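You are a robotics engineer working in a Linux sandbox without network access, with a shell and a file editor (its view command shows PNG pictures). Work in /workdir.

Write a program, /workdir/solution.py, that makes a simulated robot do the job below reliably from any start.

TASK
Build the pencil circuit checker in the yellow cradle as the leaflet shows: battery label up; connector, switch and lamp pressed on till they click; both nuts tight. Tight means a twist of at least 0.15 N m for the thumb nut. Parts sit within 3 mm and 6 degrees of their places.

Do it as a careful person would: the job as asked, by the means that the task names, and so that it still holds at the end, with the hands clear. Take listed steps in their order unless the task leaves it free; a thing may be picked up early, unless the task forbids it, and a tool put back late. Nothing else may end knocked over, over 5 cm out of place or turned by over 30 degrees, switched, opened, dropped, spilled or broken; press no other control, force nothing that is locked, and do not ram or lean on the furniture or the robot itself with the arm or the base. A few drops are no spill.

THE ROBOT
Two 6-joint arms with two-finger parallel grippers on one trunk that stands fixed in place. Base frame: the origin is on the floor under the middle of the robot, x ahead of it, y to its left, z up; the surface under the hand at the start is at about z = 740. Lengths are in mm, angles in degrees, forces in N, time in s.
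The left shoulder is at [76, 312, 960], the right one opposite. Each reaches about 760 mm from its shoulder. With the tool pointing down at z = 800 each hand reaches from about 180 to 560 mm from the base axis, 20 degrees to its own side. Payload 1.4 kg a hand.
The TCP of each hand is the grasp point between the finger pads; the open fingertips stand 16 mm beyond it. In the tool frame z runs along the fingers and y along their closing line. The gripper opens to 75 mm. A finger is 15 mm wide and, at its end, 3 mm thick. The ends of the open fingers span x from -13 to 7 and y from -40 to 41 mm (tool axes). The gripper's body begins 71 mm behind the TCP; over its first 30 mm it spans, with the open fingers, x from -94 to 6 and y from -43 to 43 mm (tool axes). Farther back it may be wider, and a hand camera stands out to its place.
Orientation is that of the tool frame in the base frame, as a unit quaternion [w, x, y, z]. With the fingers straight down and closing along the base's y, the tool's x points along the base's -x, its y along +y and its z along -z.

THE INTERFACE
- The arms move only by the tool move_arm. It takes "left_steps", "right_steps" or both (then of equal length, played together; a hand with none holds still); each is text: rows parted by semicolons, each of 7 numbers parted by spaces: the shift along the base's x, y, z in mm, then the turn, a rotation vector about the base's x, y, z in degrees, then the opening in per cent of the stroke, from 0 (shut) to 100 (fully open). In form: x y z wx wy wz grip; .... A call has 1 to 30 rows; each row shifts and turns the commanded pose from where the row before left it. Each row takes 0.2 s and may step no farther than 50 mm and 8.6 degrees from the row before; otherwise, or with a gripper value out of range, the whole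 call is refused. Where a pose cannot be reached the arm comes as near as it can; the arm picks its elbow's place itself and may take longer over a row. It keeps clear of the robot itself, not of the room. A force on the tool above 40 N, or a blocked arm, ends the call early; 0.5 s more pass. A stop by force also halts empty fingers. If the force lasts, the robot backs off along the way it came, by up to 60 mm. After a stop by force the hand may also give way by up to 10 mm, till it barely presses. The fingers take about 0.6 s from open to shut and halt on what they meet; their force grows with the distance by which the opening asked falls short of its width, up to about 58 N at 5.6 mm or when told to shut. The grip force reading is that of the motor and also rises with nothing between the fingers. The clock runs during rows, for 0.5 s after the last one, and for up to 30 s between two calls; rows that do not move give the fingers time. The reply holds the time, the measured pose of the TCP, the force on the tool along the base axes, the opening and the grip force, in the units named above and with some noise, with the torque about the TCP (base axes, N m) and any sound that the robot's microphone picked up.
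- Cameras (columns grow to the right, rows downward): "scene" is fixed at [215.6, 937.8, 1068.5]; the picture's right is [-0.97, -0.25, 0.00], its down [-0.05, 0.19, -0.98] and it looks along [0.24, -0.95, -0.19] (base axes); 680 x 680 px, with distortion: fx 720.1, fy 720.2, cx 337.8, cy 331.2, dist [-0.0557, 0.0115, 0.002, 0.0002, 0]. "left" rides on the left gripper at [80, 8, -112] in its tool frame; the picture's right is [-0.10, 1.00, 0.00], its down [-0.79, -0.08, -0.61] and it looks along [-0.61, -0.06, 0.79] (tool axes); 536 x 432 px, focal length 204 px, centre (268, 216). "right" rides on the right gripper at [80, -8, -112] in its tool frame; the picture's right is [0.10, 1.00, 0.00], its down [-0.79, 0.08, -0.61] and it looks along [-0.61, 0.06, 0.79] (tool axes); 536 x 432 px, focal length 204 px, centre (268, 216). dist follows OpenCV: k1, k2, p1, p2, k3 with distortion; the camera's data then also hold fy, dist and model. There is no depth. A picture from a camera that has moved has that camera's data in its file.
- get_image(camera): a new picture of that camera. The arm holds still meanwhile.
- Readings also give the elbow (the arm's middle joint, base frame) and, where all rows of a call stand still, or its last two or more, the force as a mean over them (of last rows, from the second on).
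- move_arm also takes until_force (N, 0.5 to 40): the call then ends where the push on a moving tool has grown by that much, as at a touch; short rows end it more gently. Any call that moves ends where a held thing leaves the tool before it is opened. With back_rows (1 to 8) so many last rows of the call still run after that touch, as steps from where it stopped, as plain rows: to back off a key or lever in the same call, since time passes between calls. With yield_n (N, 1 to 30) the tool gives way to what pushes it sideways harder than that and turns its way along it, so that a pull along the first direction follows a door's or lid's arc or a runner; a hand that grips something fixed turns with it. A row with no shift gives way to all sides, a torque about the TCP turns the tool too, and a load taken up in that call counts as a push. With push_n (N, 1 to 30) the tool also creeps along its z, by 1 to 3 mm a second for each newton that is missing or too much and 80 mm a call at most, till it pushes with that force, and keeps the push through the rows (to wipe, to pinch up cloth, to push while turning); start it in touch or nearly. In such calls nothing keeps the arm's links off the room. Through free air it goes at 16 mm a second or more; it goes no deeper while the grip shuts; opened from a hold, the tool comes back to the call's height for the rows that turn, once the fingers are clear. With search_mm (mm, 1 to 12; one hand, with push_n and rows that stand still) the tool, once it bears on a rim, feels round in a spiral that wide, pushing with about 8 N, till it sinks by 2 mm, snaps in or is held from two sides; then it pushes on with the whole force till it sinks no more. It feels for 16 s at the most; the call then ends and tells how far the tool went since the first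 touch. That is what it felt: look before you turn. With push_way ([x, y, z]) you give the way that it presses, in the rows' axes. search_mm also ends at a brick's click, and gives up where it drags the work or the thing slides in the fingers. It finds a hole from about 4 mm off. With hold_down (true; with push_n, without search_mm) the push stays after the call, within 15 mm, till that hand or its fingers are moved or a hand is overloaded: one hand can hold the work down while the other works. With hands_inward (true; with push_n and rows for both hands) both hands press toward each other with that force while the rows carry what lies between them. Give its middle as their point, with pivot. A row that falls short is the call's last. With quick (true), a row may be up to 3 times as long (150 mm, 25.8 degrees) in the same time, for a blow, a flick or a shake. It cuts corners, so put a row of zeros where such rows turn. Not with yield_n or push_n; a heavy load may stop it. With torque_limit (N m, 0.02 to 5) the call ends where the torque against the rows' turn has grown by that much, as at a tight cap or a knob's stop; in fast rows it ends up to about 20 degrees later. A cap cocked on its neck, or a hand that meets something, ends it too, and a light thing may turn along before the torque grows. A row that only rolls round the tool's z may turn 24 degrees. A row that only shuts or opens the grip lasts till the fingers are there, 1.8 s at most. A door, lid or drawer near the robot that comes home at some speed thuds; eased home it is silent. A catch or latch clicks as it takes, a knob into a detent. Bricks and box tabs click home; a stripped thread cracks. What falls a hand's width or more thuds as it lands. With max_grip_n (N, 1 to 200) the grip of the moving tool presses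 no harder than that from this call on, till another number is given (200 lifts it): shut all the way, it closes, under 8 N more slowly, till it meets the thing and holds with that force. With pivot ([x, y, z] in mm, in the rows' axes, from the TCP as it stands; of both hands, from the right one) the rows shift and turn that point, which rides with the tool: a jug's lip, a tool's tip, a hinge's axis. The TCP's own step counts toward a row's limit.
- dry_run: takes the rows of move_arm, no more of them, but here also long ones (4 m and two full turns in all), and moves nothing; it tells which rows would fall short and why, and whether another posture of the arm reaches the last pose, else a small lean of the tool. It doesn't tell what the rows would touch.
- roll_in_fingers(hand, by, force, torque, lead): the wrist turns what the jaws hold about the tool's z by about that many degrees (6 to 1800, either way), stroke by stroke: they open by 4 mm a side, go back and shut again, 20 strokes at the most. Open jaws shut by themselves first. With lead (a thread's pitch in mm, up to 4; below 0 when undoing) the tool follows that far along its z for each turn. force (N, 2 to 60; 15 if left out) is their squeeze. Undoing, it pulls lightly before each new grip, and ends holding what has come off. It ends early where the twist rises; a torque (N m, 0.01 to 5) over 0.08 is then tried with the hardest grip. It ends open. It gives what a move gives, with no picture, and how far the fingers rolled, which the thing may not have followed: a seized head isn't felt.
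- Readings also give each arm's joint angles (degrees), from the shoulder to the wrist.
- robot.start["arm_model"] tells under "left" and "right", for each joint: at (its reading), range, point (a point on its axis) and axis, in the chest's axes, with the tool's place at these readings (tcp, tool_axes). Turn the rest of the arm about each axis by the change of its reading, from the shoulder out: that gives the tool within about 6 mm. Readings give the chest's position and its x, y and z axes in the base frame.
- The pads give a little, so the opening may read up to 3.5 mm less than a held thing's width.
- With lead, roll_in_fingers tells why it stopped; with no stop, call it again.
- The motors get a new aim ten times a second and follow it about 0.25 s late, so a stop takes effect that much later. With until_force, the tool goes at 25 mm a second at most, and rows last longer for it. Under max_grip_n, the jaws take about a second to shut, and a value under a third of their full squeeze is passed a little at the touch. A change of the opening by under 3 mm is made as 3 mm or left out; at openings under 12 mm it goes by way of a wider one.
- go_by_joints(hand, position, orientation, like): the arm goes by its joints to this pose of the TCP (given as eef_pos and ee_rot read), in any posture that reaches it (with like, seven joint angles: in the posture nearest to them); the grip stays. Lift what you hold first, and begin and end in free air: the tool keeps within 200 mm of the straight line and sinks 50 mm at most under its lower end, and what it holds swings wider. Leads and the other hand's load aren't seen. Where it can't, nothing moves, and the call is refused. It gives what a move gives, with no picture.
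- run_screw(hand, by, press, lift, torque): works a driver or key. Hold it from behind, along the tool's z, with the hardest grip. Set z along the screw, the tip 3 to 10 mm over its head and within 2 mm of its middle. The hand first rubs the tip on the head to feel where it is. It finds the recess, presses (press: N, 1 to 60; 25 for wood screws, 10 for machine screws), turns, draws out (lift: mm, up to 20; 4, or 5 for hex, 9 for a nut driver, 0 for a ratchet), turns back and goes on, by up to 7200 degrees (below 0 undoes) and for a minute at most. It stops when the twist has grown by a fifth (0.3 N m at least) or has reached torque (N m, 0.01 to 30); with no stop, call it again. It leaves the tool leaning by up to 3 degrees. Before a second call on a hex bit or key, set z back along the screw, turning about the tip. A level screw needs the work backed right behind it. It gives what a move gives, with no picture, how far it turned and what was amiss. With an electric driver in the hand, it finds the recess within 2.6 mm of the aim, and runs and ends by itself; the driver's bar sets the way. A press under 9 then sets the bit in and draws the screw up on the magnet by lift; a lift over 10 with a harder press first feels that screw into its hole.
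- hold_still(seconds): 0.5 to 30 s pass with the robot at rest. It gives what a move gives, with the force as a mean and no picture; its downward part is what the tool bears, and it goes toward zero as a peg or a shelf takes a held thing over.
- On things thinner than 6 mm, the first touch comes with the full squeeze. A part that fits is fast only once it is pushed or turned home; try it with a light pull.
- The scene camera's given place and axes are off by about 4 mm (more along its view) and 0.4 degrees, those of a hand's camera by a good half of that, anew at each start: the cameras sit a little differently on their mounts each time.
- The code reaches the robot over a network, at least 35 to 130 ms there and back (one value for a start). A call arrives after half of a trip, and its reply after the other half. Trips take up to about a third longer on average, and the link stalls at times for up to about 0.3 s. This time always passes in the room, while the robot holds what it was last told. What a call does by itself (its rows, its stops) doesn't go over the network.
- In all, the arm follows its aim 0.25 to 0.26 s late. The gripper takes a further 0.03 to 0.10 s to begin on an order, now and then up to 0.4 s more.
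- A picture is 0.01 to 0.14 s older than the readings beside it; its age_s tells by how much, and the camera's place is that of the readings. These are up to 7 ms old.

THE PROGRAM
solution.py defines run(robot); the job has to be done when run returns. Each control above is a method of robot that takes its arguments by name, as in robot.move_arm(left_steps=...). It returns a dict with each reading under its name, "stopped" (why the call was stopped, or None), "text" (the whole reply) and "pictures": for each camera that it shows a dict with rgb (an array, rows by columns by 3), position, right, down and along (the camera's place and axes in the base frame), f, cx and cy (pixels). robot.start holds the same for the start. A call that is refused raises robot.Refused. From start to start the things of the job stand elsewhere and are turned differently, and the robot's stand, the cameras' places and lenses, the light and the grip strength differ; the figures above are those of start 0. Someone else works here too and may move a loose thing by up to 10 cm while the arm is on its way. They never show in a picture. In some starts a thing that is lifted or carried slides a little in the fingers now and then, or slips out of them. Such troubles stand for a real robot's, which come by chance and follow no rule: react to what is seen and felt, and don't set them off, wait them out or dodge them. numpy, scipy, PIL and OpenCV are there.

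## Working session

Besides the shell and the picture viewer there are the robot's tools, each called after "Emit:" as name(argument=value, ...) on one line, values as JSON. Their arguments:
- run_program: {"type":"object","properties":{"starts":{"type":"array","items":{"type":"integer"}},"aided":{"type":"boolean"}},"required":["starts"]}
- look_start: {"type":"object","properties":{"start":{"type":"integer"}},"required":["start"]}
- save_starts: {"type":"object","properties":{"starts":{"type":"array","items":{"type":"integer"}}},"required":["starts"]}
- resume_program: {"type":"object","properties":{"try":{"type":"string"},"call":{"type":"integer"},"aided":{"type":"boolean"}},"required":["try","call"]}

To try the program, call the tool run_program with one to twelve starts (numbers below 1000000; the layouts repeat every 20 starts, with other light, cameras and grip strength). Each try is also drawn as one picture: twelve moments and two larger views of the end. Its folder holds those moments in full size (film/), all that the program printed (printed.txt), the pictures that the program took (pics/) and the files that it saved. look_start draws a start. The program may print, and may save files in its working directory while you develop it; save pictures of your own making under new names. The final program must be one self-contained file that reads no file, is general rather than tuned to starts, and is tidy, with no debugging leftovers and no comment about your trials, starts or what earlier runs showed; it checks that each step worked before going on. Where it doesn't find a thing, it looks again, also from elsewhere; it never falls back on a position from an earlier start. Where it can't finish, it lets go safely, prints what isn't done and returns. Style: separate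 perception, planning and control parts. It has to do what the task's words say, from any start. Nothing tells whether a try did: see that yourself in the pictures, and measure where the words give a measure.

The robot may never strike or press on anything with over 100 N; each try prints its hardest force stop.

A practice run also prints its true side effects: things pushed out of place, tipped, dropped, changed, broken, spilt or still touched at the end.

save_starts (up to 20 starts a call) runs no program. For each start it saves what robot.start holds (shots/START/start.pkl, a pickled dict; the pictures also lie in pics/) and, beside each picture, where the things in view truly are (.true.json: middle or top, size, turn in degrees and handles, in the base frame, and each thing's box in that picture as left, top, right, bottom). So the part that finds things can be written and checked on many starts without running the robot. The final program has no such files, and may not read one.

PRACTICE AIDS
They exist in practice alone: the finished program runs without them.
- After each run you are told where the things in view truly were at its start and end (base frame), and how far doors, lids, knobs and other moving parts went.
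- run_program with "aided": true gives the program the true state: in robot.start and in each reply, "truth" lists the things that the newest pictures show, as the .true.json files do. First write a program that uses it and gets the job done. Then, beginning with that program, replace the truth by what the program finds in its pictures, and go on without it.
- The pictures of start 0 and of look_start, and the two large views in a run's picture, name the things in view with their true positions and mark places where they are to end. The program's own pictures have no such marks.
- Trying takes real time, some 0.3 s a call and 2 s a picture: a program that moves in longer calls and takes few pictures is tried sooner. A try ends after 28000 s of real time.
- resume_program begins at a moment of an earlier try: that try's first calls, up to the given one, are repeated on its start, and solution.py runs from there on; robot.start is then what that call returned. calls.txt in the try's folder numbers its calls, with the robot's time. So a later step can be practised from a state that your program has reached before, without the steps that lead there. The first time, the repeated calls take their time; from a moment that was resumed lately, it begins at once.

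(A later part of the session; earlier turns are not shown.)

Emit:
run_program(starts=[5,10,19], aided=true)

```text
start 5: the program ran to its end; ended at 1120 s after 486 calls; force stops 0; side effects: none; picture: runs/010_start5/film.png
truly, at the start (base frame, mm): kit battery middle [424.0, 260.0, 761.0], turned -90.0 degrees; probe pencil middle [373.0, 180.0, 769.0], turned 0.0 degrees; probe pencil middle [373.0, 130.0, 769.0], turned 0.0 degrees; clamp bar middle [446.0, -95.0, 756.0], turned -102.0 degrees; clamp bar middle [451.0, 148.0, 756.0], turned 179.0 degrees; battery connector middle [325.0, 260.0, 759.0], turned -90.0 degrees; thumb nut middle [279.0, -108.0, 759.0], turned 6.0 degrees; thumb nut middle [310.0, -160.0, 759.0], turned 90.0 degrees; plug-in switch middle [288.0, -283.0, 765.0], turned -1.0 degrees; plug-in lamp middle [490.0, -293.0, 767.0], turned -32.0 degrees; checker cradle middle [353.0, 5.0, 773.0], turned -90.0 degrees; green work board middle [375.0, 5.0, 755.0], turned -90.0 degrees; circuit checker leaflet middle [681.0, -16.0, 873.0], turned -95.0 degrees
truly, at the end (base frame, mm): kit battery middle [373.0, 5.0, 766.0], turned -90.0 degrees; probe pencil middle [407.0, 28.0, 771.0], turned -180.0 degrees; probe pencil middle [406.0, -18.0, 771.0], turned -180.0 degrees; clamp bar middle [425.0, 5.0, 779.0], turned -89.0 degrees; clamp bar middle [331.0, 5.0, 779.0], turned 88.0 degrees; battery connector middle [325.0, 255.0, 759.0], turned -61.0 degrees; thumb nut middle [425.0, 5.0, 790.0], turned 82.0 degrees; thumb nut middle [331.0, 5.0, 791.0], turned 47.0 degrees; plug-in switch middle [287.0, 20.0, 772.0], turned 90.0 degrees; plug-in lamp middle [287.0, -10.0, 774.0], turned -90.0 degrees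; sock tray middle [300.0, 563.0, 746.0], turned -90.0 degrees; pink wiping cloth middle [526.0, 508.0, 766.0], its own corners [[561.0, 420.0, 753.0], [549.0, 491.0, 745.0], [491.0, 631.0, 786.0], [564.0, 449.0, 777.0]], 24% lying open; washing tray middle [545.0, 563.0, 757.0], turned -90.0 degrees; shirt tub middle [590.0, -605.0, 775.0], turned 0.0 degrees; orange t-shirt middle [609.0, -591.0, 779.0], its own corners (two of the hem, then the upper outer ends) [[669.0, -567.0, 745.0], [618.0, -614.0, 745.0], [501.0, -581.0, 745.0], [584.0, -552.0, 745.0]], the middle of its top edge [593.0, -569.0, 820.0], 17% lying open

start 10: the program ran to its end; ended at 1361 s after 570 calls; force stops 0; side effects: none; picture: runs/010_start10/film.png
truly, at the start (base frame, mm): kit battery middle [424.0, 360.0, 761.0], turned -90.0 degrees; probe pencil middle [373.0, 280.0, 769.0], turned -3.0 degrees; probe pencil middle [373.0, 230.0, 769.0], turned -3.0 degrees; clamp bar middle [436.0, 9.0, 756.0], turned 41.0 degrees; clamp bar middle [277.0, 5.0, 756.0], turned -67.0 degrees; battery connector middle [325.0, 360.0, 759.0], turned -90.0 degrees; thumb nut middle [432.0, 167.0, 759.0], turned -175.0 degrees; thumb nut middle [334.0, -63.0, 759.0], turned 75.0 degrees; plug-in switch middle [237.0, -154.0, 765.0], turned -87.0 degrees; plug-in lamp middle [256.0, -190.0, 767.0], turned -45.0 degrees; checker cradle middle [353.0, 105.0, 773.0], turned -90.0 degrees; green work board middle [375.0, 105.0, 755.0], turned -90.0 degrees; circuit checker leaflet middle [669.0, 36.0, 873.0], turned -94.0 degrees; pink wiping cloth middle [526.0, 608.0, 766.0], its own corners [[561.0, 520.0, 753.0], [549.0, 591.0, 745.0], [491.0, 731.0, 786.0], [564.0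, 549.0, 777.0]], 24% lying open; grey school sock middle [346.0, 664.0, 748.0], its own corners (two of the hem, then the upper outer ends) [[381.0, 805.0, 749.0], [280.0, 670.0, 749.0], [356.0, 512.0, 750.0], [405.0, 540.0, 751.0]], the middle of its top edge [351.0, 692.0, 745.0], 100% lying open; grey school sock middle [262.0, 664.0, 748.0], its own corners (two of the hem, then the upper outer ends) [[297.0, 805.0, 749.0], [196.0, 670.0, 749.0], [272.0, 512.0, 750.0], [321.0, 540.0, 751.0]], the middle of its top edge [267.0, 692.0, 745.0], 100% lying open
truly, at the end (base frame, mm): kit battery middle [375.0, 106.0, 768.0], turned -89.0 degrees; probe pencil middle [405.0, 128.0, 771.0], turned -180.0 degrees; probe pencil middle [405.0, 82.0, 771.0], turned -180.0 degrees; clamp bar middle [425.0, 106.0, 779.0], turned 90.0 degrees; clamp bar middle [331.0, 105.0, 779.0], turned -88.0 degrees; battery connector middle [326.0, 355.0, 759.0], turned -135.0 degrees; thumb nut middle [331.0, 105.0, 790.0], turned 165.0 degrees; thumb nut middle [425.0, 105.0, 790.0], turned 147.0 degrees; plug-in switch middle [287.0, 120.0, 772.0], turned -90.0 degrees; plug-in lamp middle [287.0, 90.0, 775.0], turned -90.0 degrees; grey school sock middle [262.0, 664.0, 748.0], its own corners (two of the hem, then the upper outer ends) [[297.0, 805.0, 749.0], [196.0, 670.0, 749.0], [272.0, 512.0, 750.0], [321.0, 540.0, 751.0]], the middle of its top edge [267.0, 692.0, 745.0], 100% lying open; grey school sock middle [346.0, 664.0, 748.0], its own corners (two of the hem, then the upper outer ends) [[381.0, 805.0, 749.0], [280.0, 670.0, 749.0], [356.0, 512.0, 750.0], [405.0, 540.0, 751.0]], the middle of its top edge [351.0, 692.0, 745.0], 100% lying open; sock tray middle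 [300.0, 663.0, 746.0], turned -90.0 degrees; checker cradle middle [353.0, 105.0, 773.0], turned -90.0 degrees; green work board middle [375.0, 105.0, 755.0], turned -90.0 degrees; shirt tub middle [590.0, -505.0, 775.0], turned 0.0 degrees
lamp: the lamp is not where it was

start 19: the program ran to its end; ended at 1056 s after 414 calls; force stops 0; side effects: none; picture: runs/010_start19/film.png
truly, at the start (base frame, mm): kit battery middle [424.0, 210.0, 761.0], turned -90.0 degrees; probe pencil middle [373.0, 130.0, 769.0], turned -4.0 degrees; probe pencil middle [373.0, 80.0, 769.0], turned -4.0 degrees; clamp bar middle [250.0, -178.0, 756.0], turned -11.0 degrees; clamp bar middle [507.0, -166.0, 756.0], turned -123.0 degrees; battery connector middle [325.0, 210.0, 759.0], turned -90.0 degrees; thumb nut middle [494.0, 51.0, 759.0], turned -80.0 degrees; thumb nut middle [327.0, -207.0, 759.0], turned 47.0 degrees; plug-in switch middle [276.0, -363.0, 765.0], turned 100.0 degrees; plug-in lamp middle [266.0, -270.0, 767.0], turned 10.0 degrees; checker cradle middle [353.0, -45.0, 773.0], turned -90.0 degrees; green work board middle [375.0, -45.0, 755.0], turned -90.0 degrees; circuit checker leaflet middle [688.0, -63.0, 873.0], turned -101.0 degrees
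truly, at the end (base frame, mm): kit battery middle [373.0, -45.0, 766.0], turned -90.0 degrees; probe pencil middle [405.0, -68.0, 771.0], turned 180.0 degrees; probe pencil middle [406.0, -22.0, 771.0], turned 180.0 degrees; clamp bar middle [331.0, -45.0, 779.0], turned -91.0 degrees; clamp bar middle [425.0, -46.0, 779.0], turned -90.0 degrees; battery connector middle [345.0, 205.0, 759.0], turned -46.0 degrees; thumb nut middle [331.0, -45.0, 790.0], turned -159.0 degrees; thumb nut middle [425.0, -45.0, 790.0], turned 64.0 degrees; plug-in switch middle [287.0, -30.0, 772.0], turned -90.0 degrees; plug-in lamp middle [287.0, -60.0, 775.0], turned 90.0 degrees; sock tray middle [300.0, 513.0, 746.0], turned -90.0 degrees; pink wiping cloth middle [526.0, 458.0, 766.0], its own corners [[561.0, 370.0, 753.0], [549.0, 441.0, 745.0], [491.0, 581.0, 786.0], [564.0, 399.0, 777.0]], 24% lying open; washing tray middle [545.0, 513.0, 757.0], turned -90.0 degrees; checker cradle middle [354.0, -45.0, 773.0], turned -90.0 degrees
connector: the connector slipped out of the fingers
connector: the connector is not where it was
```

```bash
cd /workdir; cat > tr.sh <<'E'
#!/bin/sh
# tr.sh run start from to : part of a trace
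sed -n "/$3/,/$4/p" /workdir/runs/$(printf %03d $1)_start$2/trace.txt | sed 's/array//g; s/  */ /g; s/\[ /[/g; s/ \]/]/g; s/-0\.\([] ]\)/0\1/g; s/\([0-9]\)\.\([] ,]\)/\1\2/g; s/, / /g; s/\([-[ ]\)0\./\1./g' | cut -c1-${5:-220}
E
chmod +x tr.sh; grep -E "bearings" runs/010*/trace.txt | cut -c15-; ./tr.sh 10 5 "STEP battery" "STEP right"
```

```text
10/trace.txt:bearings right True 31065.691 27298.817565164558 (0, 0, 0) [  82.33   -8.38 -113.91]
10/trace.txt:bearings left True 43044.64 36968.45398756981 (-50, 0, 0) [  76.31    6.77 -111.47]
19/trace.txt:bearings right True 27408.045 24067.647044801706 (0, 0, 0) [  81.57   -7.55 -116.82]
19/trace.txt:bearings left True 34047.36 29827.804210433947 (0, 0, 0) [  80.65    8.32 -111.04]
5/trace.txt:bearings right True 30698.93 26789.106267423624 (0, 50, 0) [  80.49   -7.25 -115.7 ]
5/trace.txt:bearings left True 31621.715 27645.47478027343 (0, 0, 0) [  78.8    7.7 -112. ]
STEP battery
 plan battery True 10.6 ('left' 'open 39/26' ([0  0  14.2]) 'pick z,x' ([0 -0 -1]) ([-1 0 0]) 'put' ([-2.4 0  13.7]) ([0 0 1]) ([0 0 -1]) ([-1 0 0]))
 #35 t=74/97 l 12 [-23.1 237.2 -47.1 2.1 9 16.8] g39 F [.9 -.2 1.0] T [.0 .04 -.02] w 38.9 .1 
 #36 look [50.7 258.9 58.7] off [.5 1.4 .4 0 -.1 0] 
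 recheck [.13 .09 .1] .56 1.08 5318
 #37 t=76/100 l 8 [-2.6 -3.4 -17.8 -.1 .3 -.4] g39 F [-1.2 .0 .0] T [.0 .03 .0] w 38.9 .1 
 #38 look [47.5 252.9 42] off [0 -.9 0 0 0 -.3] 
 recheck [.01 -.08 .08] .62 1.10 5972
 #39 t=78/102 l 4 [.7 2.6 -19.1 -.4 0 .1] g39 F [-.6 .4 .7] T [.0 .0 -.01] w 38.9 .0 
 #40 look [49.2 254.7 22.6] off [.3 .4 .3 0 -.2 -.2] 
 recheck [-.05 -.03 .01] .61 1.14 7261
 at grip [-1.07 .35 .26 -.15 .22 -.04]
 #41 t=80/105 l 7 [0 0 0 0 0 0] g18 {'max_grip_n': 200} F [-.58 -.14 .21] T [-.01 .02 -.01] w 25.5 50.9 
 #42 look [49.8 254.9 21.8] off [.2 1 .4 0 -.1 0] 
 gripped [.12 -.07 -1.05 -.29 .16 -.02] .60 moved [1.61 -.27 -.16]
 #43 t=85/112 l 19 [-54.7 -261.6 27.4 -2.1 1.4 -.3] g18 F [.3 .8 -.1] T [-.02 .02 .0] w 25.5 50.5 
 #44 look [-4.2 2.4 46] off [-.2 .7 -.2 0 .1 -.1] 
 watch [-4.32 2.11 32.65] in hand [0 -.09 .21 .04 .35 .2] .56 .29
 #45 t=88/116 l 7 [1.9 -1.8 -7.1 .3 -.5 .9] g18 F [.2 .3 .5] T [-.04 -.01 .0] w 25.5 50.1 
 #46 look [-2.5 .4 39.8] off [-.4 .1 .1 .2 -.1 -.2] 
 watch [-2.53 .16 26.42] in hand [0 0 -.03 .01 -.03 .13] .55 .27
 line up [.13 -.16 -1.22 -.03 -.13 -.14]
 #47 t=89/120 l 4 [.1 .3 -6.2 .1 -.2 -.2] g18 F [-.4 1.1 -.1] T [-.01 .01 .02] w 25.5 50.0 
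 #48 look [-.6 0 34.2] off [1.3 1.5 .3 .1 .1 .2] 
 watch [-.52 -.15 20.83] in hand [0 -.01 .07 -.02 .1 .05] .51 .29
 lowered [-1.88 .15 -1.13 -.11 .07 -.12]
 #49 t=91/123 l 4 [-.2 -.1 -7.1 0 -.1 0] g18 F [-1.9 .4 -.4] T [-.01 .0 .03] w 25.5 50.2 
 #50 look [-.3 -.1 27.8] off [-.1 .6 .3 .1 .1 0] 
 watch [-.22 -.28 14.33] in hand [0 -.02 .05 .05 .09 -.03] .54 .32
 lowered [-2.18 .28 -1.63 -.07 -.04 -.01]
 #51 t=93/127 l 5 [0 0 0 0 0 0] g31 F [-.32 .24 .44] T [-.01 .0 -.02] w 30.8 .0 
 #52 t=95/130 l 5 [2.3 -.6 30.8 0 0 .1] g31 F [2.4 -1.2 -.6] T [.03 .0 .02] w 30.8 .0 
 #53 look [1.2 -.9 54] off [-.7 .7 -.8 .2 .1 -.1] 
 FITTED battery [1.52 .03 0 0 0 -.03] .57
STEP connector
 plan connector True inf None
 plan connector False 41.8 ('left' 'open 39/26' ([0  0  12.7]) 'pick z,x' ([0 -0 -1]) ([-1  .01 0]) 'put' ([-50 250 7]) ([0 0 1]) ([0 0 -1]) ([-.87 -.5  0]))
 #54 t=106/149 l 17 [-47.8 263.6 -2.5 1.9 -.9 -1.2] g39 F [-.1 .6 .4] T [.04 -.05 .0] w 38.8 .0 
 #55 look [-48.3 256.5 57.1] off [.9 .7 .3 -.2 -.1 -.1] 
 recheck [-.07 -.04 1.51] .53 .80 1316
 #56 t=109/153 l 8 [-2.2 -.6 -21.4 0 .5 1.1] g39 F [.0 .3 1.1] T [.01 .0 .0] w 38.8 .0 
 #57 look [-51.9 256.4 35.6] off [.5 0 0 0 -.1 -.1] 
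 recheck [.11 -.11 -.47] .54 .86 1583
 #58 t=110/156 l 3 [1.9 -1 -15.7 0 -.2 -.3] g39 F [.0 -.4 1.5] T [.05 .01 .02] w 38.8 .0 
 #59 look [-49.7 256.2 20.6] off [.3 .3 .5 0 -.1 0] 
 recheck [.01 .04 .88] .49 .96 1902
 at grip [-.23 -1.07 -.89 -.01 -.23 .73]
 #60 t=112/158 l 2 [-.3 -.8 -.3 0 -.2 .8] g39 F [.4 -1.0 -.7] T [-.02 -.02 -.01] w 38.8 .1 
 #61 look [-51.3 256.2 19.4] off [0 1.2 .1 -.1 .1 .1] 
 recheck [-.03 .01 -.32] .50 .92 1910
 at grip [1.37 -1.11 .31 -.03 -.08 .11]
 #62 t=113/160 l 2 [1.5 -.5 .8 -.1 0 0] g39 F [.5 .6 -.3] T [-.03 .03 -.01] w 38.8 .1 
 #63 look [-50 255.1 19.8] off [.4 1 .4 0 0 0] 
 recheck [-.04 -.01 .17] .47 .93 1913
 at grip [.01 -.03 -.14 0 .1 .25]
 #64 t=116/164 l 8 [0 0 0 0 0 0] g18 {'max_grip_n': 200} F [-.13 -.05 .01] T [.01 .02 -.01] w 25.0 50.2 
 #65 look [-47.9 254.9 20.3] off [.4 -.4 .8 0 -.1 -.2] 
 gripped [.96 .13 .63 -.03 .32 -1.46] .46 moved [1.19 -.12 1.21]
 #66 t=120/172 l 16 [1 -3.5 21.6 -1.2 .4 27.8] g18 F [.2 .0 1.1] T [-.01 .0 -.01] w 25.0 50.6 
 #67 look [-47.6 250.7 42.5] off [.6 .3 .5 0 -.2 -.2] 
 watch [-48.42 250.41 29.56] in hand [0 .02 -.36 -.04 -.22 .27] .49 .81
 #68 t=122/178 l 7 [-1.4 .3 -12.3 0 .4 .4] g18 F [-.4 -.2 .2] T [.03 .03 -.01] w 25.0 50.1 
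 #69 look [-49.1 250.5 28.4] off [.3 .6 .3 .1 0 0] 
 watch [-49.92 250.26 15.41] in hand [0 0 .03 -.02 .08 .15] .49 .86
 line up [-.08 -.26 1.59 -.49 .09 -.36]
 #70 t=124/182 l 7 [-.1 .5 1.9 -.4 .2 -.4] g18 F [-.8 .5 -.2] T [-.02 .01 .04] w 25.0 50.6 
 #71 look [-48.3 250.2 30.2] off [-.1 .4 .3 0 0 -.2] 
 watch [-49.2 249.82 17.13] in hand [0 -.02 .03 -.01 .28 .12] .49 .89
 line up [-.8 .18 -.13 .06 -.58 .25]
 #72 t=127/187 l 7 [-1.1 .9 .3 .1 -.6 .1] g18 F [-.3 -.6 1.5] T [.01 .03 .02] w 25.0 50.4 
 #73 look [-50.1 251.4 31.1] off [.3 .8 .3 .1 0 0] 
 watch [-50.86 251.09 18.04] in hand [0 0 0 -.01 .01 .1] .49 .85
 line up [.86 -1.09 -1.04 .04 .12 .09]
 #74 t=129/193 l 7 [1 -.4 -.9 .1 .1 .1] g18 F [.6 -.3 .7] T [.01 .0 .01] w 25.0 50.6 
 #75 look [-49.4 251.6 29.1] off [.2 .5 .5 -.1 .1 0] 
 watch [-50.16 251.29 16.04] in hand [0 -.01 -.01 0 .04 .05] .48 .89
 line up [.16 -1.29 .96 .09 .01 .14]
 #76 t=131/197 l 7 [.3 -.9 1.2 0 .1 .1] g18 F [-.7 .5 .8] T [-.01 -.01 .01] w 25.0 50.2 
 #77 look [-48.7 249.6 30.6] off [0 .4 .1 .1 0 0] 
 watch [-49.58 249.23 17.56] in hand [0 -.01 0 -.01 .1 .03] .49 .88
 line up [-.42 .77 -.56 .07 -.34 .14]
 #78 t=133/202 l 7 [-.3 1.5 -.4 .2 -.4 .2] g18 F [.6 .0 .4] T [.02 .01 .0] w 25.0 50.7 
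 #79 look [-48.4 252 30.9] off [.1 .4 .2 .1 0 -.1] 
 watch [-49.2 251.71 17.92] in hand [0 0 -.01 0 -.12 -.03] .49 .87
 line up [-.8 -1.71 -.92 -.29 .15 -.17]
 #80 t=135/207 l 5 [-1.1 -1.3 -10.7 -.2 .1 -.3] g18 F [-.7 .0 1.9] T [.03 -.02 -.02] w 25.0 50.2 
 #81 look [-49.8 251.6 19.8] off [.3 1.5 .3 0 -.1 0] 
 watch [-50.6 251.26 6.77] in hand [0 0 .04 -.03 .31 .16] .50 .92
 lowered [.6 -1.26 .23 .08 -.35 .33]
 #82 t=138/211 l 5 [0 0 0 0 0 0] g31 F [-.25 .1 .79] T [-.02 .01 -.01] w 30.4 .1 
 #83 t=139/213 l 5 [-.3 -1.3 29.2 -.3 .2 -.2] g31 F [.1 -.1 .1] T [.02 -.01 .03] w 30.4 .1 
 #84 t=144/217 l 16 [10 -9.4 33 3.7 -10.7 -33.5] g75 F [.87 -.18 -.16] T [-.03 .03 -.01] w 75.0 .0 
 #85 look [-42.5 243.3 79.5] off [.1 1.2 .4 0 .1 .2] 
 found connector 1.33 [-50.28 250.82 7] [0 0 1] 28
 plan connector True inf None
 plan connector False 41.9 ('left' 'open 39/26' ([0  0  12.7]) 'pick z,x' ([0 0 -1]) ([-.88 -.47 0]) 'put' ([-50 250 7]) ([0 0 1]) ([0 0 -1]) ([-.87 -.5  0]))
 #86 t=156/238 l 12 [-8.4 9.5 -26.8 -2.8 10.5 32.6] g39 F [.7 -1.0 .1] T [.02 .0 .02] w 38.9 .1 
 #87 look [-49.5 250.3 56.2] off [.3 .2 .7 0 0 -.3] 
 recheck [-.13 -.02 .99] .55 .88 1313
 #88 t=158/242 l 8 [-1.1 1.3 -19.9 -.4 .1 1.6] g39 F [-.6 -.5 1.0] T [.03 .02 .01] w 38.9 .1 
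 #89 look [-49.2 250.9 36.2] off [.3 .5 .4 0 0 -.1] 
 recheck [.11 -.08 -.19] .53 .92 1613
 #90 t=160/244 l 4 [-1 .3 -16 -.3 -.1 -.5] g39 F [.2 .0 .9] T [-.01 .0 .0] w 38.9 .1 
 #91 look [-50.8 251.7 20.3] off [.2 .5 .4 .1 0 -.1] 
 recheck [-.11 .18 .56] .45 1.00 1901
 at grip [.36 -.76 -.62 -.05 .11 .51]
 #92 t=163/249 l 8 [0 0 0 0 0 0] g18 {'max_grip_n': 200} F [.1 -.01 .21] T [.02 -.01 -.01] w 25.0 49.9 
 #93 look [-50.8 251.3 19.6] off [0 .5 .1 .1 .1 -.1] 
 gripped [-1.17 .01 -.08 -.43 -.08 -.77] .53 moved [.68 .85 .18]
 #94 t=166/255 l 11 [-.2 -1.6 19.6 -.4 0 .1] g18 F [.0 -.5 -.3] T [.0 .02 .0] w 25.0 49.9 
 #95 look [-52.1 251.3 39.5] off [.3 1.6 .3 0 0 .1] 
 watch [-51.11 251.75 26.92] in hand [0 .09 -.04 .05 .16 -.1] .55 .83
 #96 t=168/260 l 7 [1.1 -1.3 -9.6 .4 -.1 .1] g18 F [-.6 -1.1 -.4] T [-.01 .02 .01] w 25.0 50.4 
 #97 look [-50.2 248.1 29.2] off [0 -.1 .3 0 0 -.2] 
 watch [-49.12 248.8 16.57] in hand [0 0 .02 .03 .03 -.04] .55 .86
 line up [-.88 1.2 .43 -.24 .02 -.05]
 #98 t=171/264 l 7 [-.8 2.2 .7 -.1 0 -.1] g18 F [-1.0 -.2 .9] T [.01 .02 .02] w 25.0 50.0 
 #99 look [-51.3 250.2 29.8] off [0 .8 .4 .1 0 -.1] 
 watch [-50.31 250.87 17.23] in hand [0 .01 .02 .03 .05 -.03] .55 .89
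 line up [.31 -.87 -.23 -.07 -.09 -.02]
 #100 t=173/269 l 7 [.4 -.1 .1 0 -.1 -.1] g18 F [-1.2 .4 .8] T [.0 .02 .0] w 25.0 50.4 
 #101 look [-51.1 250.7 30] off [.1 .8 .3 0 .1 .1] 
 watch [-50.04 251.26 17.4] in hand [0 -.02 .01 .03 .06 0] .54 .90
 line up [.04 -1.26 -.4 .26 -.07 .24]
 #102 t=175/273 l 7 [0 -.6 0 .3 0 .3] g18 F [-.1 .3 -.2] T [.0 .0 -.02] w 25.0 50.7 
 #103 look [-49.8 250.2 29.9] off [.1 .8 .5 0 -.1 0] 
 watch [-48.73 250.85 17.28] in hand [0 .01 -.01 .03 -.13 0] .54 .89
 line up [-1.27 -.85 -.28 .04 .24 -.17]
 #104 t=178/279 l 7 [-1.2 -.4 .3 0 .2 -.2] g18 F [.3 -1.3 .6] T [.02 -.01 .01] w 25.0 50.5 
 #105 look [-51.5 248.7 30.4] off [0 .4 .6 .1 -.1 -.2] 
 watch [-50.51 249.31 17.81] in hand [0 0 0 .02 .05 .03] .55 .88
 line up [.51 .69 -.81 -.09 -.05 .3]
 #106 t=180/283 l 7 [.4 1.4 -.4 0 -.1 .2] g18 F [-.1 .5 .8] T [.0 .01 .0] w 25.0 50.6 
 #107 look [-50.4 250.1 30] off [0 .6 .4 0 0 -.1] 
 watch [-49.37 250.74 17.36] in hand [0 -.01 .01 .02 .01 .04] .54 .88
 line up [-.63 -.74 -.36 -.18 .08 -.23]
 #108 t=182/287 l 5 [-.6 -.1 -10 -.2 .1 -.4] g18 F [-.7 -.5 1.5] T [.01 -.01 .03] w 25.0 49.8 
 #109 look [-51.1 250.8 19.4] off [.2 .5 .3 .1 -.1 0] 
 watch [-50.1 251.38 6.83] in hand [0 -.03 -.01 .01 .21 .1] .55 .93
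 lowered [.1 -1.38 .17 .18 -.33 .29]
 #110 t=184/291 l 5 [0 0 0 0 0 0] g31 F [.07 .03 .73] T [.0 -.01 .03] w 30.4 .1 
 #111 t=186/293 l 5 [-.1 .4 29.3 -.3 0 -.4] g31 F [.5 -.9 -1.3] T [.01 .0 .0] w 30.4 .2 
 #112 t=190/298 l 16 [11.6 -11.1 33.2 4.1 -10.8 -33] g75 F [.72 .25 -.3] T [-.03 .02 .0] w 74.6 .2 
 #113 look [-42.4 241.8 80] off [.4 1 .4 0 0 .1] 
 found connector 1.31 [-50.29 251.35 7] [0 0 1] 28
 plan connector True inf None
 plan connector False 41.9 ('left' 'open 39/26' ([0  0  12.7]) 'pick z,x' ([0 0 -1]) ([-.88 -.47 0]) 'put' ([-50 250 7]) ([0 0 1]) ([0 0 -1]) ([-.87 -.5  0]))
 #114 t=203/320 l 12 [-8.1 11.6 -27.5 -2.9 10.3 31.8] g39 F [-.8 -.2 .6] T [.04 .03 -.02] w 38.8 .0 
 #115 look [-49.9 254.4 54.9] off [.2 .2 .4 0 -.1 -.2] 
 recheck [-.1 -.08 .87] .55 .87 1338
 #116 t=206/325 l 8 [-.9 -2.5 -18.8 -.5 .2 2.1] g39 F [.1 -.9 1.1] T [.0 .03 -.01] w 38.8 .1 
 #117 look [-48.8 250.6 36.7] off [0 .8 .4 0 0 -.1] 
 recheck [.04 -.06 .58] .54 .95 1611
 #118 t=207/328 l 4 [-1.7 1.5 -16.7 -.4 .3 .2] g39 F [-1.2 -.2 1.2] T [-.04 .0 -.01] w 38.8 .1 
 #119 look [-51.2 251.4 20] off [.1 .7 .4 .1 0 -.1] 
 recheck [-.02 .19 -.04] .47 1.02 1904
 at grip [.83 .05 -.34 -.02 -.12 -.05]
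 #120 t=210/333 l 8 [0 0 0 0 0 0] g18 {'max_grip_n': 200} F [.17 -.1 .91] T [.06 .0 -.01] w 25.0 50.1 
 #121 look [-50.4 250.7 19.3] off [0 .3 .3 .1 -.1 -.1] 
 gripped [-.98 .08 -.42 -.33 -.38 -.77] .53 moved [.73 -.22 .72]
 #122 t=213/340 l 11 [.6 -1.3 19.6 -.4 0 -.3] g18 F [.2 .0 1.3] T [.0 .03 .04] w 25.0 50.2 
 #123 look [-48.2 250.6 39.9] off [.4 1.9 .4 0 -.1 .1] 
 watch [-47.38 251.07 27.69] in hand [0 .04 -.03 .05 .14 -.08] .54 .82
 #124 t=215/345 l 7 [-2.8 -.4 -10.4 .1 0 -.2] g18 F [.3 .4 .8] T [.0 -.02 -.03] w 25.0 50.5 
 #125 look [-53.1 249.5 28.2] off [-.2 -.7 .3 .1 0 -.2] 
 watch [-52.31 249.91 15.91] in hand [0 -.02 .04 .03 -.02 -.02] .54 .86
 line up [2.31 .09 1.09 .11 -.14 .12]
 #126 t=218/351 l 7 [2.2 .5 1.3 .2 -.1 .1] g18 F [-.3 1.3 -.1] T [.02 .01 .03] w 25.0 50.3 
 #127 look [-50.9 249.7 29.8] off [0 1 .4 .2 0 .1] 
 watch [-50.09 250.3 17.51] in hand [0 -.01 .03 .03 .18 -.03] .54 .91
 line up [.09 -.3 -.51 -.32 -.14 .01]
 #128 t=220/356 l 5 [-.2 .3 -9.9 -.2 -.1 0] g18 F [-.2 -1.2 1.0] T [.02 -.01 .02] w 25.0 50.2 
 #129 look [-51.2 249.8 19.9] off [-.1 0 .4 -.1 0 -.1] 
 watch [-50.35 250.25 7.57] in hand [0 -.02 .02 .01 .22 .1] .54 .95
 lowered [.35 -.25 -.57 .05 -.22 .01]
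 #130 t=222/360 l 5 [0 0 0 0 0 0] g31 F [-.64 .07 .29] T [.01 .01 .02] w 30.4 .2 
 #131 t=224/361 l 5 [.8 .1 29.8 -.3 -.1 -.1] g31 F [-.3 .6 -.4] T [.01 -.02 -.03] w 30.4 .0 
 #132 t=228/365 l 16 [8.7 -9.2 33.2 4.3 -10.8 -33.5] g75 F [1.2 -.02 -.29] T [-.02 -.04 .0] w 75.0 .0 
 #133 look [-43.4 243.6 79.8] off [0 1.2 .3 -.1 0 .1] 
 found connector 1.35 [-50.4 250.53 7] [0 0 1] 28
 plan connector True inf None
 plan connector False 41.9 ('left' 'open 39/26' ([0  0  12.7]) 'pick z,x' ([0 0 -1]) ([-.88 -.47 0]) 'put' ([-50 250 7]) ([0 0 1]) ([0 0 -1]) ([-.87 -.5  0]))
 #134 t=239/386 l 12 [-7.7 8.7 -27.3 -2.7 10.1 32.4] g39 F [.2 .1 .8] T [.0 .0 -.01] w 38.9 .0 
 #135 look [-49.7 250.8 55.3] off [.3 1.4 .7 0 -.1 .1] 
 recheck [-.12 .01 1.06] .55 .85 1331
 #136 t=242/390 l 8 [-1.3 .5 -19 -.6 .4 2] g39 F [-1.5 -.3 -.2] T [.03 .03 .04] w 38.9 .0 
 #137 look [-50.8 251.2 35.7] off [-.3 0 .3 .1 0 -.2] 
 recheck [.15 -.07 -.07] .54 .92 1613
 #138 t=243/394 l 3 [0 .1 -15.6 0 0 -.5] g39 F [.0 -.2 .0] T [.0 .01 .01] w 38.9 .1 
 #139 look [-52 250.8 19.1] off [0 1.6 .4 0 0 .2] 
 recheck [-.14 .16 .27] .50 .95 1913
 at grip [1.47 -.18 .65 .07 .01 .15]
 #140 t=244/397 l 2 [1.5 .4 .9 0 0 .1] g39 F [.0 .0 1.3] T [-.02 -.01 .03] w 38.9 .1 
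 #141 look [-49.6 250.7 20.1] off [.1 -.2 .2 0 0 -.2] 
 recheck [-.03 .01 .01] .47 .96 1932
 at grip [-.98 -.11 -.37 .08 .29 .35]
 #142 t=247/401 l 8 [0 0 0 0 0 0] g18 {'max_grip_n': 200} F [-.27 -.09 .31] T [-.03 .0 .02] w 25.0 50.9 
 #143 look [-49.8 250.8 19.9] off [-.1 .7 .3 0 0 -.1] 
 gripped [-.47 .1 .25 -.19 .19 -.43] .55 moved [1.18 .44 .08]
 #144 t=250/407 l 11 [-.7 -.6 20.2 0 0 .3] g18 F [.4 -.5 1.1] T [-.01 .02 -.02] w 25.0 50.3 
 #145 look [-48.4 250.9 38.5] off [.3 1.9 .5 0 0 .2] 
 watch [-47.96 251.2 25.52] in hand [0 0 -.01 .05 .22 -.14] .56 .83
 #146 t=252/412 l 7 [-2.1 -.6 -8.2 .1 -.1 .2] g18 F [.6 -.1 1.1] T [.04 .01 .02] w 25.0 50.4 
 #147 look [-52.7 250.8 32.3] off [-.3 -.1 .3 -.1 .1 -.5] 
 watch [-52.25 251.19 19.34] in hand [0 .01 0 .03 .07 -.05] .55 .86
 line up [2.25 -1.19 -2.34 -.21 -.27 -.26]
 #148 t=255/417 l 7 [2.2 -.1 -1.9 -.2 -.2 -.6] g18 F [-1.5 -.5 .0] T [.04 .01 -.02] w 25.0 50.5 
 #149 look [-49.8 250.6 29.9] off [-.1 .6 .2 .1 0 0] 
 watch [-49.32 250.97 16.97] in hand [0 -.01 .04 .01 .05 .03] .55 .88
 line up [-.68 -.97 .03 .06 -.22 -.04]
 #150 t=257/422 l 7 [-.7 -.6 .1 .1 -.2 -.1] g18 F [-.4 -.6 .2] T [.01 .0 .0] w 25.0 50.6 
 #151 look [-51.1 250 30.6] off [.3 .5 .2 .1 0 0] 
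 watch [-50.56 250.34 17.66] in hand [0 -.01 -.01 .02 .02 .04] .55 .88
 line up [.56 -.34 -.66 .01 .19 .26]
 #152 t=259/427 l 7 [.8 .1 -.4 .1 .2 .3] g18 F [.0 -.3 1.0] T [.01 .01 .04] w 25.0 50.5 
 #153 look [-50.1 249.7 30.3] off [-.1 .2 .5 0 .1 -.2] 
 watch [-49.65 250.14 17.33] in hand [0 0 -.01 .02 .02 -.03] .56 .83
 line up [-.35 -.14 -.33 -.23 -.1 .06]
 #154 t=261/431 l 5 [-.5 .5 -9.8 -.2 0 -.1] g18 F [-.4 .4 1.1] T [.0 .04 .03] w 25.0 50.1 
 #155 look [-49.8 250.3 21.4] off [.3 .2 .4 .1 0 -.1] 
 watch [-49.28 250.73 8.46] in hand [0 .02 .03 0 .16 .02] .55 .94
 lowered [-.72 -.73 -1.46 -.14 -.06 .13]
 #156 t=264/435 l 5 [0 0 0 0 0 0] g31 F [-.31 -.12 -.14] T [.0 -.03 .02] w 30.4 .1 
 #157 t=265/437 l 5 [.3 -.2 30.1 -.2 0 -.3] g31 F [-.1 -.3 -.9] T [.02 -.02 .03] w 30.4 .1 
 #158 t=270/441 l 16 [9 -9 33.1 4 -10.5 -33.8] g75 F [.96 .03 .0] T [.0 .01 .0] w 75.0 .0 
 #159 look [-43.2 243.7 79.7] off [0 1.2 .4 0 0 .1] 
 found connector 1.32 [-50.18 250.58 7] [0 0 1] 28
 plan connector True inf None
 plan connector False 41.9 ('left' 'open 39/26' ([0  0  12.7]) 'pick z,x' ([0 0 -1]) ([-.88 -.48 0]) 'put' ([-50 250 7]) ([0 0 1]) ([0 0 -1]) ([-.87 -.5  0]))
 #160 t=280/461 l 12 [-7.6 9 -26.9 -3 10.1 32.7] g39 F [.4 -.4 1.5] T [.0 -.01 -.02] w 38.9 .0 
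 #161 look [-49.2 251 58.1] off [.2 .1 .5 .1 0 -.2] 
 recheck [-.13 .04 .69] .56 .86 1307
 #162 t=282/465 l 8 [-1.2 .3 -22 -.5 .6 1.5] g39 F [-1.5 -.6 .3] T [-.01 .01 -.02] w 38.9 .2 
 #163 look [-50.1 250.8 35.7] off [.1 .6 .4 0 -.2 0] 
 recheck [.1 -.1 -.03] .54 .93 1610
 #164 t=284/468 l 3 [-.3 .2 -15.6 -.2 -.3 -.6] g39 F [-.5 -.5 .5] T [.0 -.01 .01] w 38.9 .1 
 #165 look [-48.8 251.5 20.5] off [.2 1 .6 .1 0 0] 
 recheck [-.1 .18 1.05] .47 .97 1926
 at grip [-1.55 -.8 -.79 0 -.13 1.14]
 #166 t=285/473 l 2 [-1.5 -.1 -.2 0 -.1 1.1] g39 F [.9 .4 -.1] T [.02 .06 -.02] w 38.9 .1 
 #167 look [-51.9 251.2 18.3] off [-.3 .7 0 .1 .1 0] 
 recheck [-.02 .1 -.76] .45 .99 1930
 at grip [1.55 -.4 1.4 .09 -.16 -.17]
 #168 t=286/475 l 2 [1.6 .2 1.5 .2 -.1 -.2] g39 F [.0 .3 -1.1] T [-.01 -.01 .0] w 38.9 .0 
 #169 look [-50.1 251 19.4] off [.3 .8 -.1 0 0 0] 
 recheck [-.01 -.01 .69] .45 .96 1932
 at grip [-.23 -.25 .32 .11 .05 .52]
 #170 t=289/480 l 8 [0 0 0 0 0 0] g18 {'max_grip_n': 200} F [.5 -.12 -.49] T [-.02 .0 .02] w 25.2 42.4 
 #171 look [-49 251 20] off [.3 .6 .5 0 -.1 -.1] 
 gripped [1.06 .15 .31 -.18 .12 -.36] .51 moved [.43 -.25 -.16]
 #172 t=292/487 l 11 [1.3 -.1 21 0 -.2 0] g18 F [-1.0 -.4 1.0] T [.01 .02 .02] w 25.2 42.3 
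 #173 look [-46.8 251.1 43.2] off [.2 -.5 .8 0 .1 -.2] 
 watch [-47.66 250.66 30.25] in hand [0 -.07 -.04 .02 -.05 -.1] .52 .80
 #174 t=294/492 l 7 [-2.1 -.1 -12.9 .1 .5 0] g18 F [-.1 -.6 1.6] T [.01 .03 .0] w 25.2 42.4 
 #175 look [-51.2 250.8 28.9] off [.2 1.1 .4 .1 0 0] 
 watch [-52.09 250.37 15.95] in hand [0 -.03 .01 .01 -.15 -.09] .50 .88
 line up [2.09 -.37 1.05 -.53 .3 -.24]
 #176 t=296/497 l 7 [2.2 .3 1.3 -.4 .3 -.4] g18 F [-2.3 .5 .2] T [.01 .0 .04] w 25.2 42.1 
 #177 look [-49.6 251.2 29.4] off [-.2 0 .3 .1 0 -.2] 
 watch [-50.66 250.71 16.44] in hand [0 -.02 .03 0 -.01 -.03] .50 .87
 line up [.66 -.71 .56 -.33 -.53 .16]
 #178 t=299/502 l 7 [.3 -.1 1 -.2 -.5 .1] g18 F [-.2 -.3 -.5] T [.02 .0 -.01] w 25.2 43.0 
 #179 look [-48.4 250.9 30.1] off [0 .6 .6 .1 0 0] 
 watch [-49.27 250.38 17.11] in hand [0 0 -.03 .01 -.04 -.02] .50 .89
 line up [-.73 -.38 -.11 .03 .46 .03]
 #180 t=301/507 l 7 [-.6 0 .3 .1 .4 0] g18 F [.6 .2 .5] T [.04 -.02 .02] w 25.2 42.5 
 #181 look [-48.8 249.8 31.6] off [.2 .5 .3 .1 0 -.1] 
 watch [-49.74 249.29 18.58] in hand [0 0 0 0 .03 -.03] .51 .85
 line up [-.26 .71 -1.58 -.01 -.08 -.25]
 #182 t=303/511 l 7 [-.2 1.3 -1.3 .1 0 -.4] g18 F [.3 -1.2 .5] T [-.02 .03 .0] w 25.2 43.0 
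 #183 look [-50 251.8 29.4] off [-.1 .2 .2 .1 0 -.2] 
 watch [-50.96 251.33 16.36] in hand [0 0 .02 -.01 -.15 .03] .49 .91
 line up [.96 -1.33 .64 -.25 -.04 .42]
 #184 t=306/515 l 7 [.9 -.7 1.1 -.2 -.1 .3] g18 F [-1.5 -1.1 .2] T [.05 .02 .05] w 25.2 42.0 
 #185 look [-48.7 251.3 31.5] off [0 .6 .4 .1 0 -.1] 
 watch [-49.73 250.8 18.5] in hand [0 0 -.01 0 .18 -.03] .50 .88
 line up [-.27 -.8 -1.5 .09 -.17 .22]
 #186 t=308/520 l 5 [-.5 -.1 -11 .1 -.1 .1] g18 F [.5 1.0 2.2] T [.01 -.03 .02] w 25.2 42.4 
 #187 look [-48.1 251.5 19.8] off [0 .8 .8 .1 0 0] 
 watch [-49.08 250.95 6.7] in hand [0 -.01 .1 -.02 .18 .1] .49 .90
 lowered [-.92 -.95 .3 .16 -.34 .31]
 #188 t=310/524 l 5 [0 0 0 0 0 0] g31 F [-.34 .08 1.02] T [-.01 -.02 .01] w 30.4 .2 
 #189 t=312/526 l 5 [1.4 -.6 28.3 -.4 .2 -.3] g31 F [.8 .7 -.8] T [.0 .0 -.01] w 30.4 .1 
 #190 t=316/530 l 16 [6.4 -10.7 34.6 4.1 -11.2 -34] g75 F [1.22 .05 -.22] T [.02 .01 .05] w 75.0 .1 
 #191 look [-42.5 241.2 79.5] off [.1 .8 .3 0 .1 .1] 
 found connector 1.29 [-49.24 250.76 7] [0 0 1] 28
 plan connector True inf None
 plan connector False 41.9 ('left' 'open 39/26' ([0  0  12.7]) 'pick z,x' ([0 0 -1]) ([-.88 -.47 0]) 'put' ([-50 250 7]) ([0 0 1]) ([0 0 -1]) ([-.87 -.5  0]))
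 #192 t=328/550 l 12 [-7.5 11.5 -26.9 -2.9 10.4 32.7] g39 F [-.3 -.7 .8] T [.0 .02 -.01] w 38.9 .1 
 #193 look [-47.5 251.4 55.2] off [.1 .7 .5 0 0 -.1] 
 recheck [-.17 .05 .99] .56 .83 1333
 #194 t=331/554 l 8 [-2 .1 -19 -.4 .2 1.8] g39 F [.6 -.9 .7] T [-.01 .0 .0] w 38.9 .0 
 #195 look [-50.1 250.9 37] off [.1 .2 .4 .1 0 -.1] 
 recheck [.14 -.1 .31] .54 .88 1577
 #196 t=332/557 l 4 [.6 .4 -16.8 -.1 .1 -.3] g39 F [.6 -.7 .7] T [-.03 .03 .0] w 38.9 .1 
 #197 look [-48.5 251.3 19.7] off [-.1 .7 .5 0 0 -.1] 
 recheck [-.15 .23 .13] .46 1.00 1934
 at grip [-.92 -.4 -.01 -.18 .02 .05]
 #198 t=335/562 l 8 [0 0 0 0 0 0] g18 {'max_grip_n': 200} F [-.04 -.15 .88] T [.04 -.01 .02] w 25.0 50.5 
 #199 look [-48 251.2 19.3] off [-.1 .3 .4 .1 -.1 -.1] 
 gripped [1.21 .18 -.39 -.17 .11 -.64] .48 moved [.29 -.15 .29]
 #200 t=338/569 l 11 [-.3 -.4 20.1 -.3 -.1 -.4] g18 F [-.2 .3 .5] T [-.01 .02 .02] w 25.0 50.6 
 #201 look [-48 252.1 40.3] off [0 .4 .6 0 0 -.1] 
 watch [-49.05 251.56 27.98] in hand [0 -.06 0 0 .31 .07] .50 .87
 #202 t=340/573 l 7 [-1.3 -1.1 -10.6 .2 -.2 .4] g18 F [-.3 -.2 .2] T [.04 .03 .02] w 25.0 50.2 
 #203 look [-50.5 250.2 29.7] off [-.1 .6 .5 .1 .1 -.1] 
 watch [-51.54 249.75 17.36] in hand [0 0 .05 0 .29 .02] .50 .88
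 line up [1.54 .25 -.36 .16 -.17 .12]
 #204 t=343/578 l 7 [1.5 .9 .2 .2 -.1 .1] g18 F [-.3 .0 .9] T [.02 -.02 -.01] w 25.0 50.5 
 #205 look [-49.5 251.5 29.7] off [-.2 .3 .5 .1 0 -.1] 
 watch [-50.49 251.08 17.3] in hand [0 0 0 0 .1 -.01] .50 .87
 line up [.49 -1.08 -.3 -.03 -.27 -.1]
 #206 t=345/583 l 7 [.3 -.5 0 0 -.2 -.1] g18 F [-1.6 -.1 .7] T [.0 -.01 .01] w 25.0 50.2 
 #207 look [-49 251.2 29.4] off [0 1 .2 .1 0 0] 
 watch [-49.99 250.82 17.05] in hand [0 .01 0 0 .02 .02] .49 .88
 line up [-.01 -.82 -.05 .04 -.2 .23]
 #208 t=347/587 l 7 [0 -.4 .3 .1 -.2 .1] g18 F [-1.1 -.8 1.2] T [.03 .01 -.03] w 25.0 50.3 
 #209 look [-48.9 250.1 29.3] off [.1 .1 .5 .1 0 -.1] 
 watch [-49.85 249.73 16.95] in hand [0 -.01 .01 -.01 -.06 .03] .49 .90
 line up [-.15 .27 .05 -.2 .01 -.21]
 #210 t=349/591 l 5 [-.1 1 -9.6 0 0 -.2] g18 F [.7 .6 .5] T [.01 .0 .01] w 25.0 50.5 
 #211 look [-49 250.4 21.2] off [.2 .9 .6 0 0 0] 
 watch [-49.98 249.94 8.79] in hand [0 0 .03 -.01 .14 .1] .50 .92
 lowered [-.02 .06 -1.79 .13 -.08 .32]
 #212 t=352/595 l 5 [0 0 0 0 0 0] g31 F [-.24 -.06 .7] T [-.01 .03 -.04] w 30.4 .1 
 #213 t=353/598 l 5 [-.6 -.9 30.6 -.1 .2 -.3] g31 F [.8 -.2 -1.3] T [.0 -.05 .0] w 30.4 .0 
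 #214 t=357/603 l 15 [9.5 -8.9 30.5 3.5 -10.3 -33.7] g75 F [.75 -.39 -.44] T [-.03 .01 .06] w 74.6 .2 
 #215 look [-42.4 243.4 79.3] off [.1 .4 .2 .1 0 0] 
 found connector 1.31 [-50.27 250.04 7] [0 0 1] 28
STEP right pencil
```

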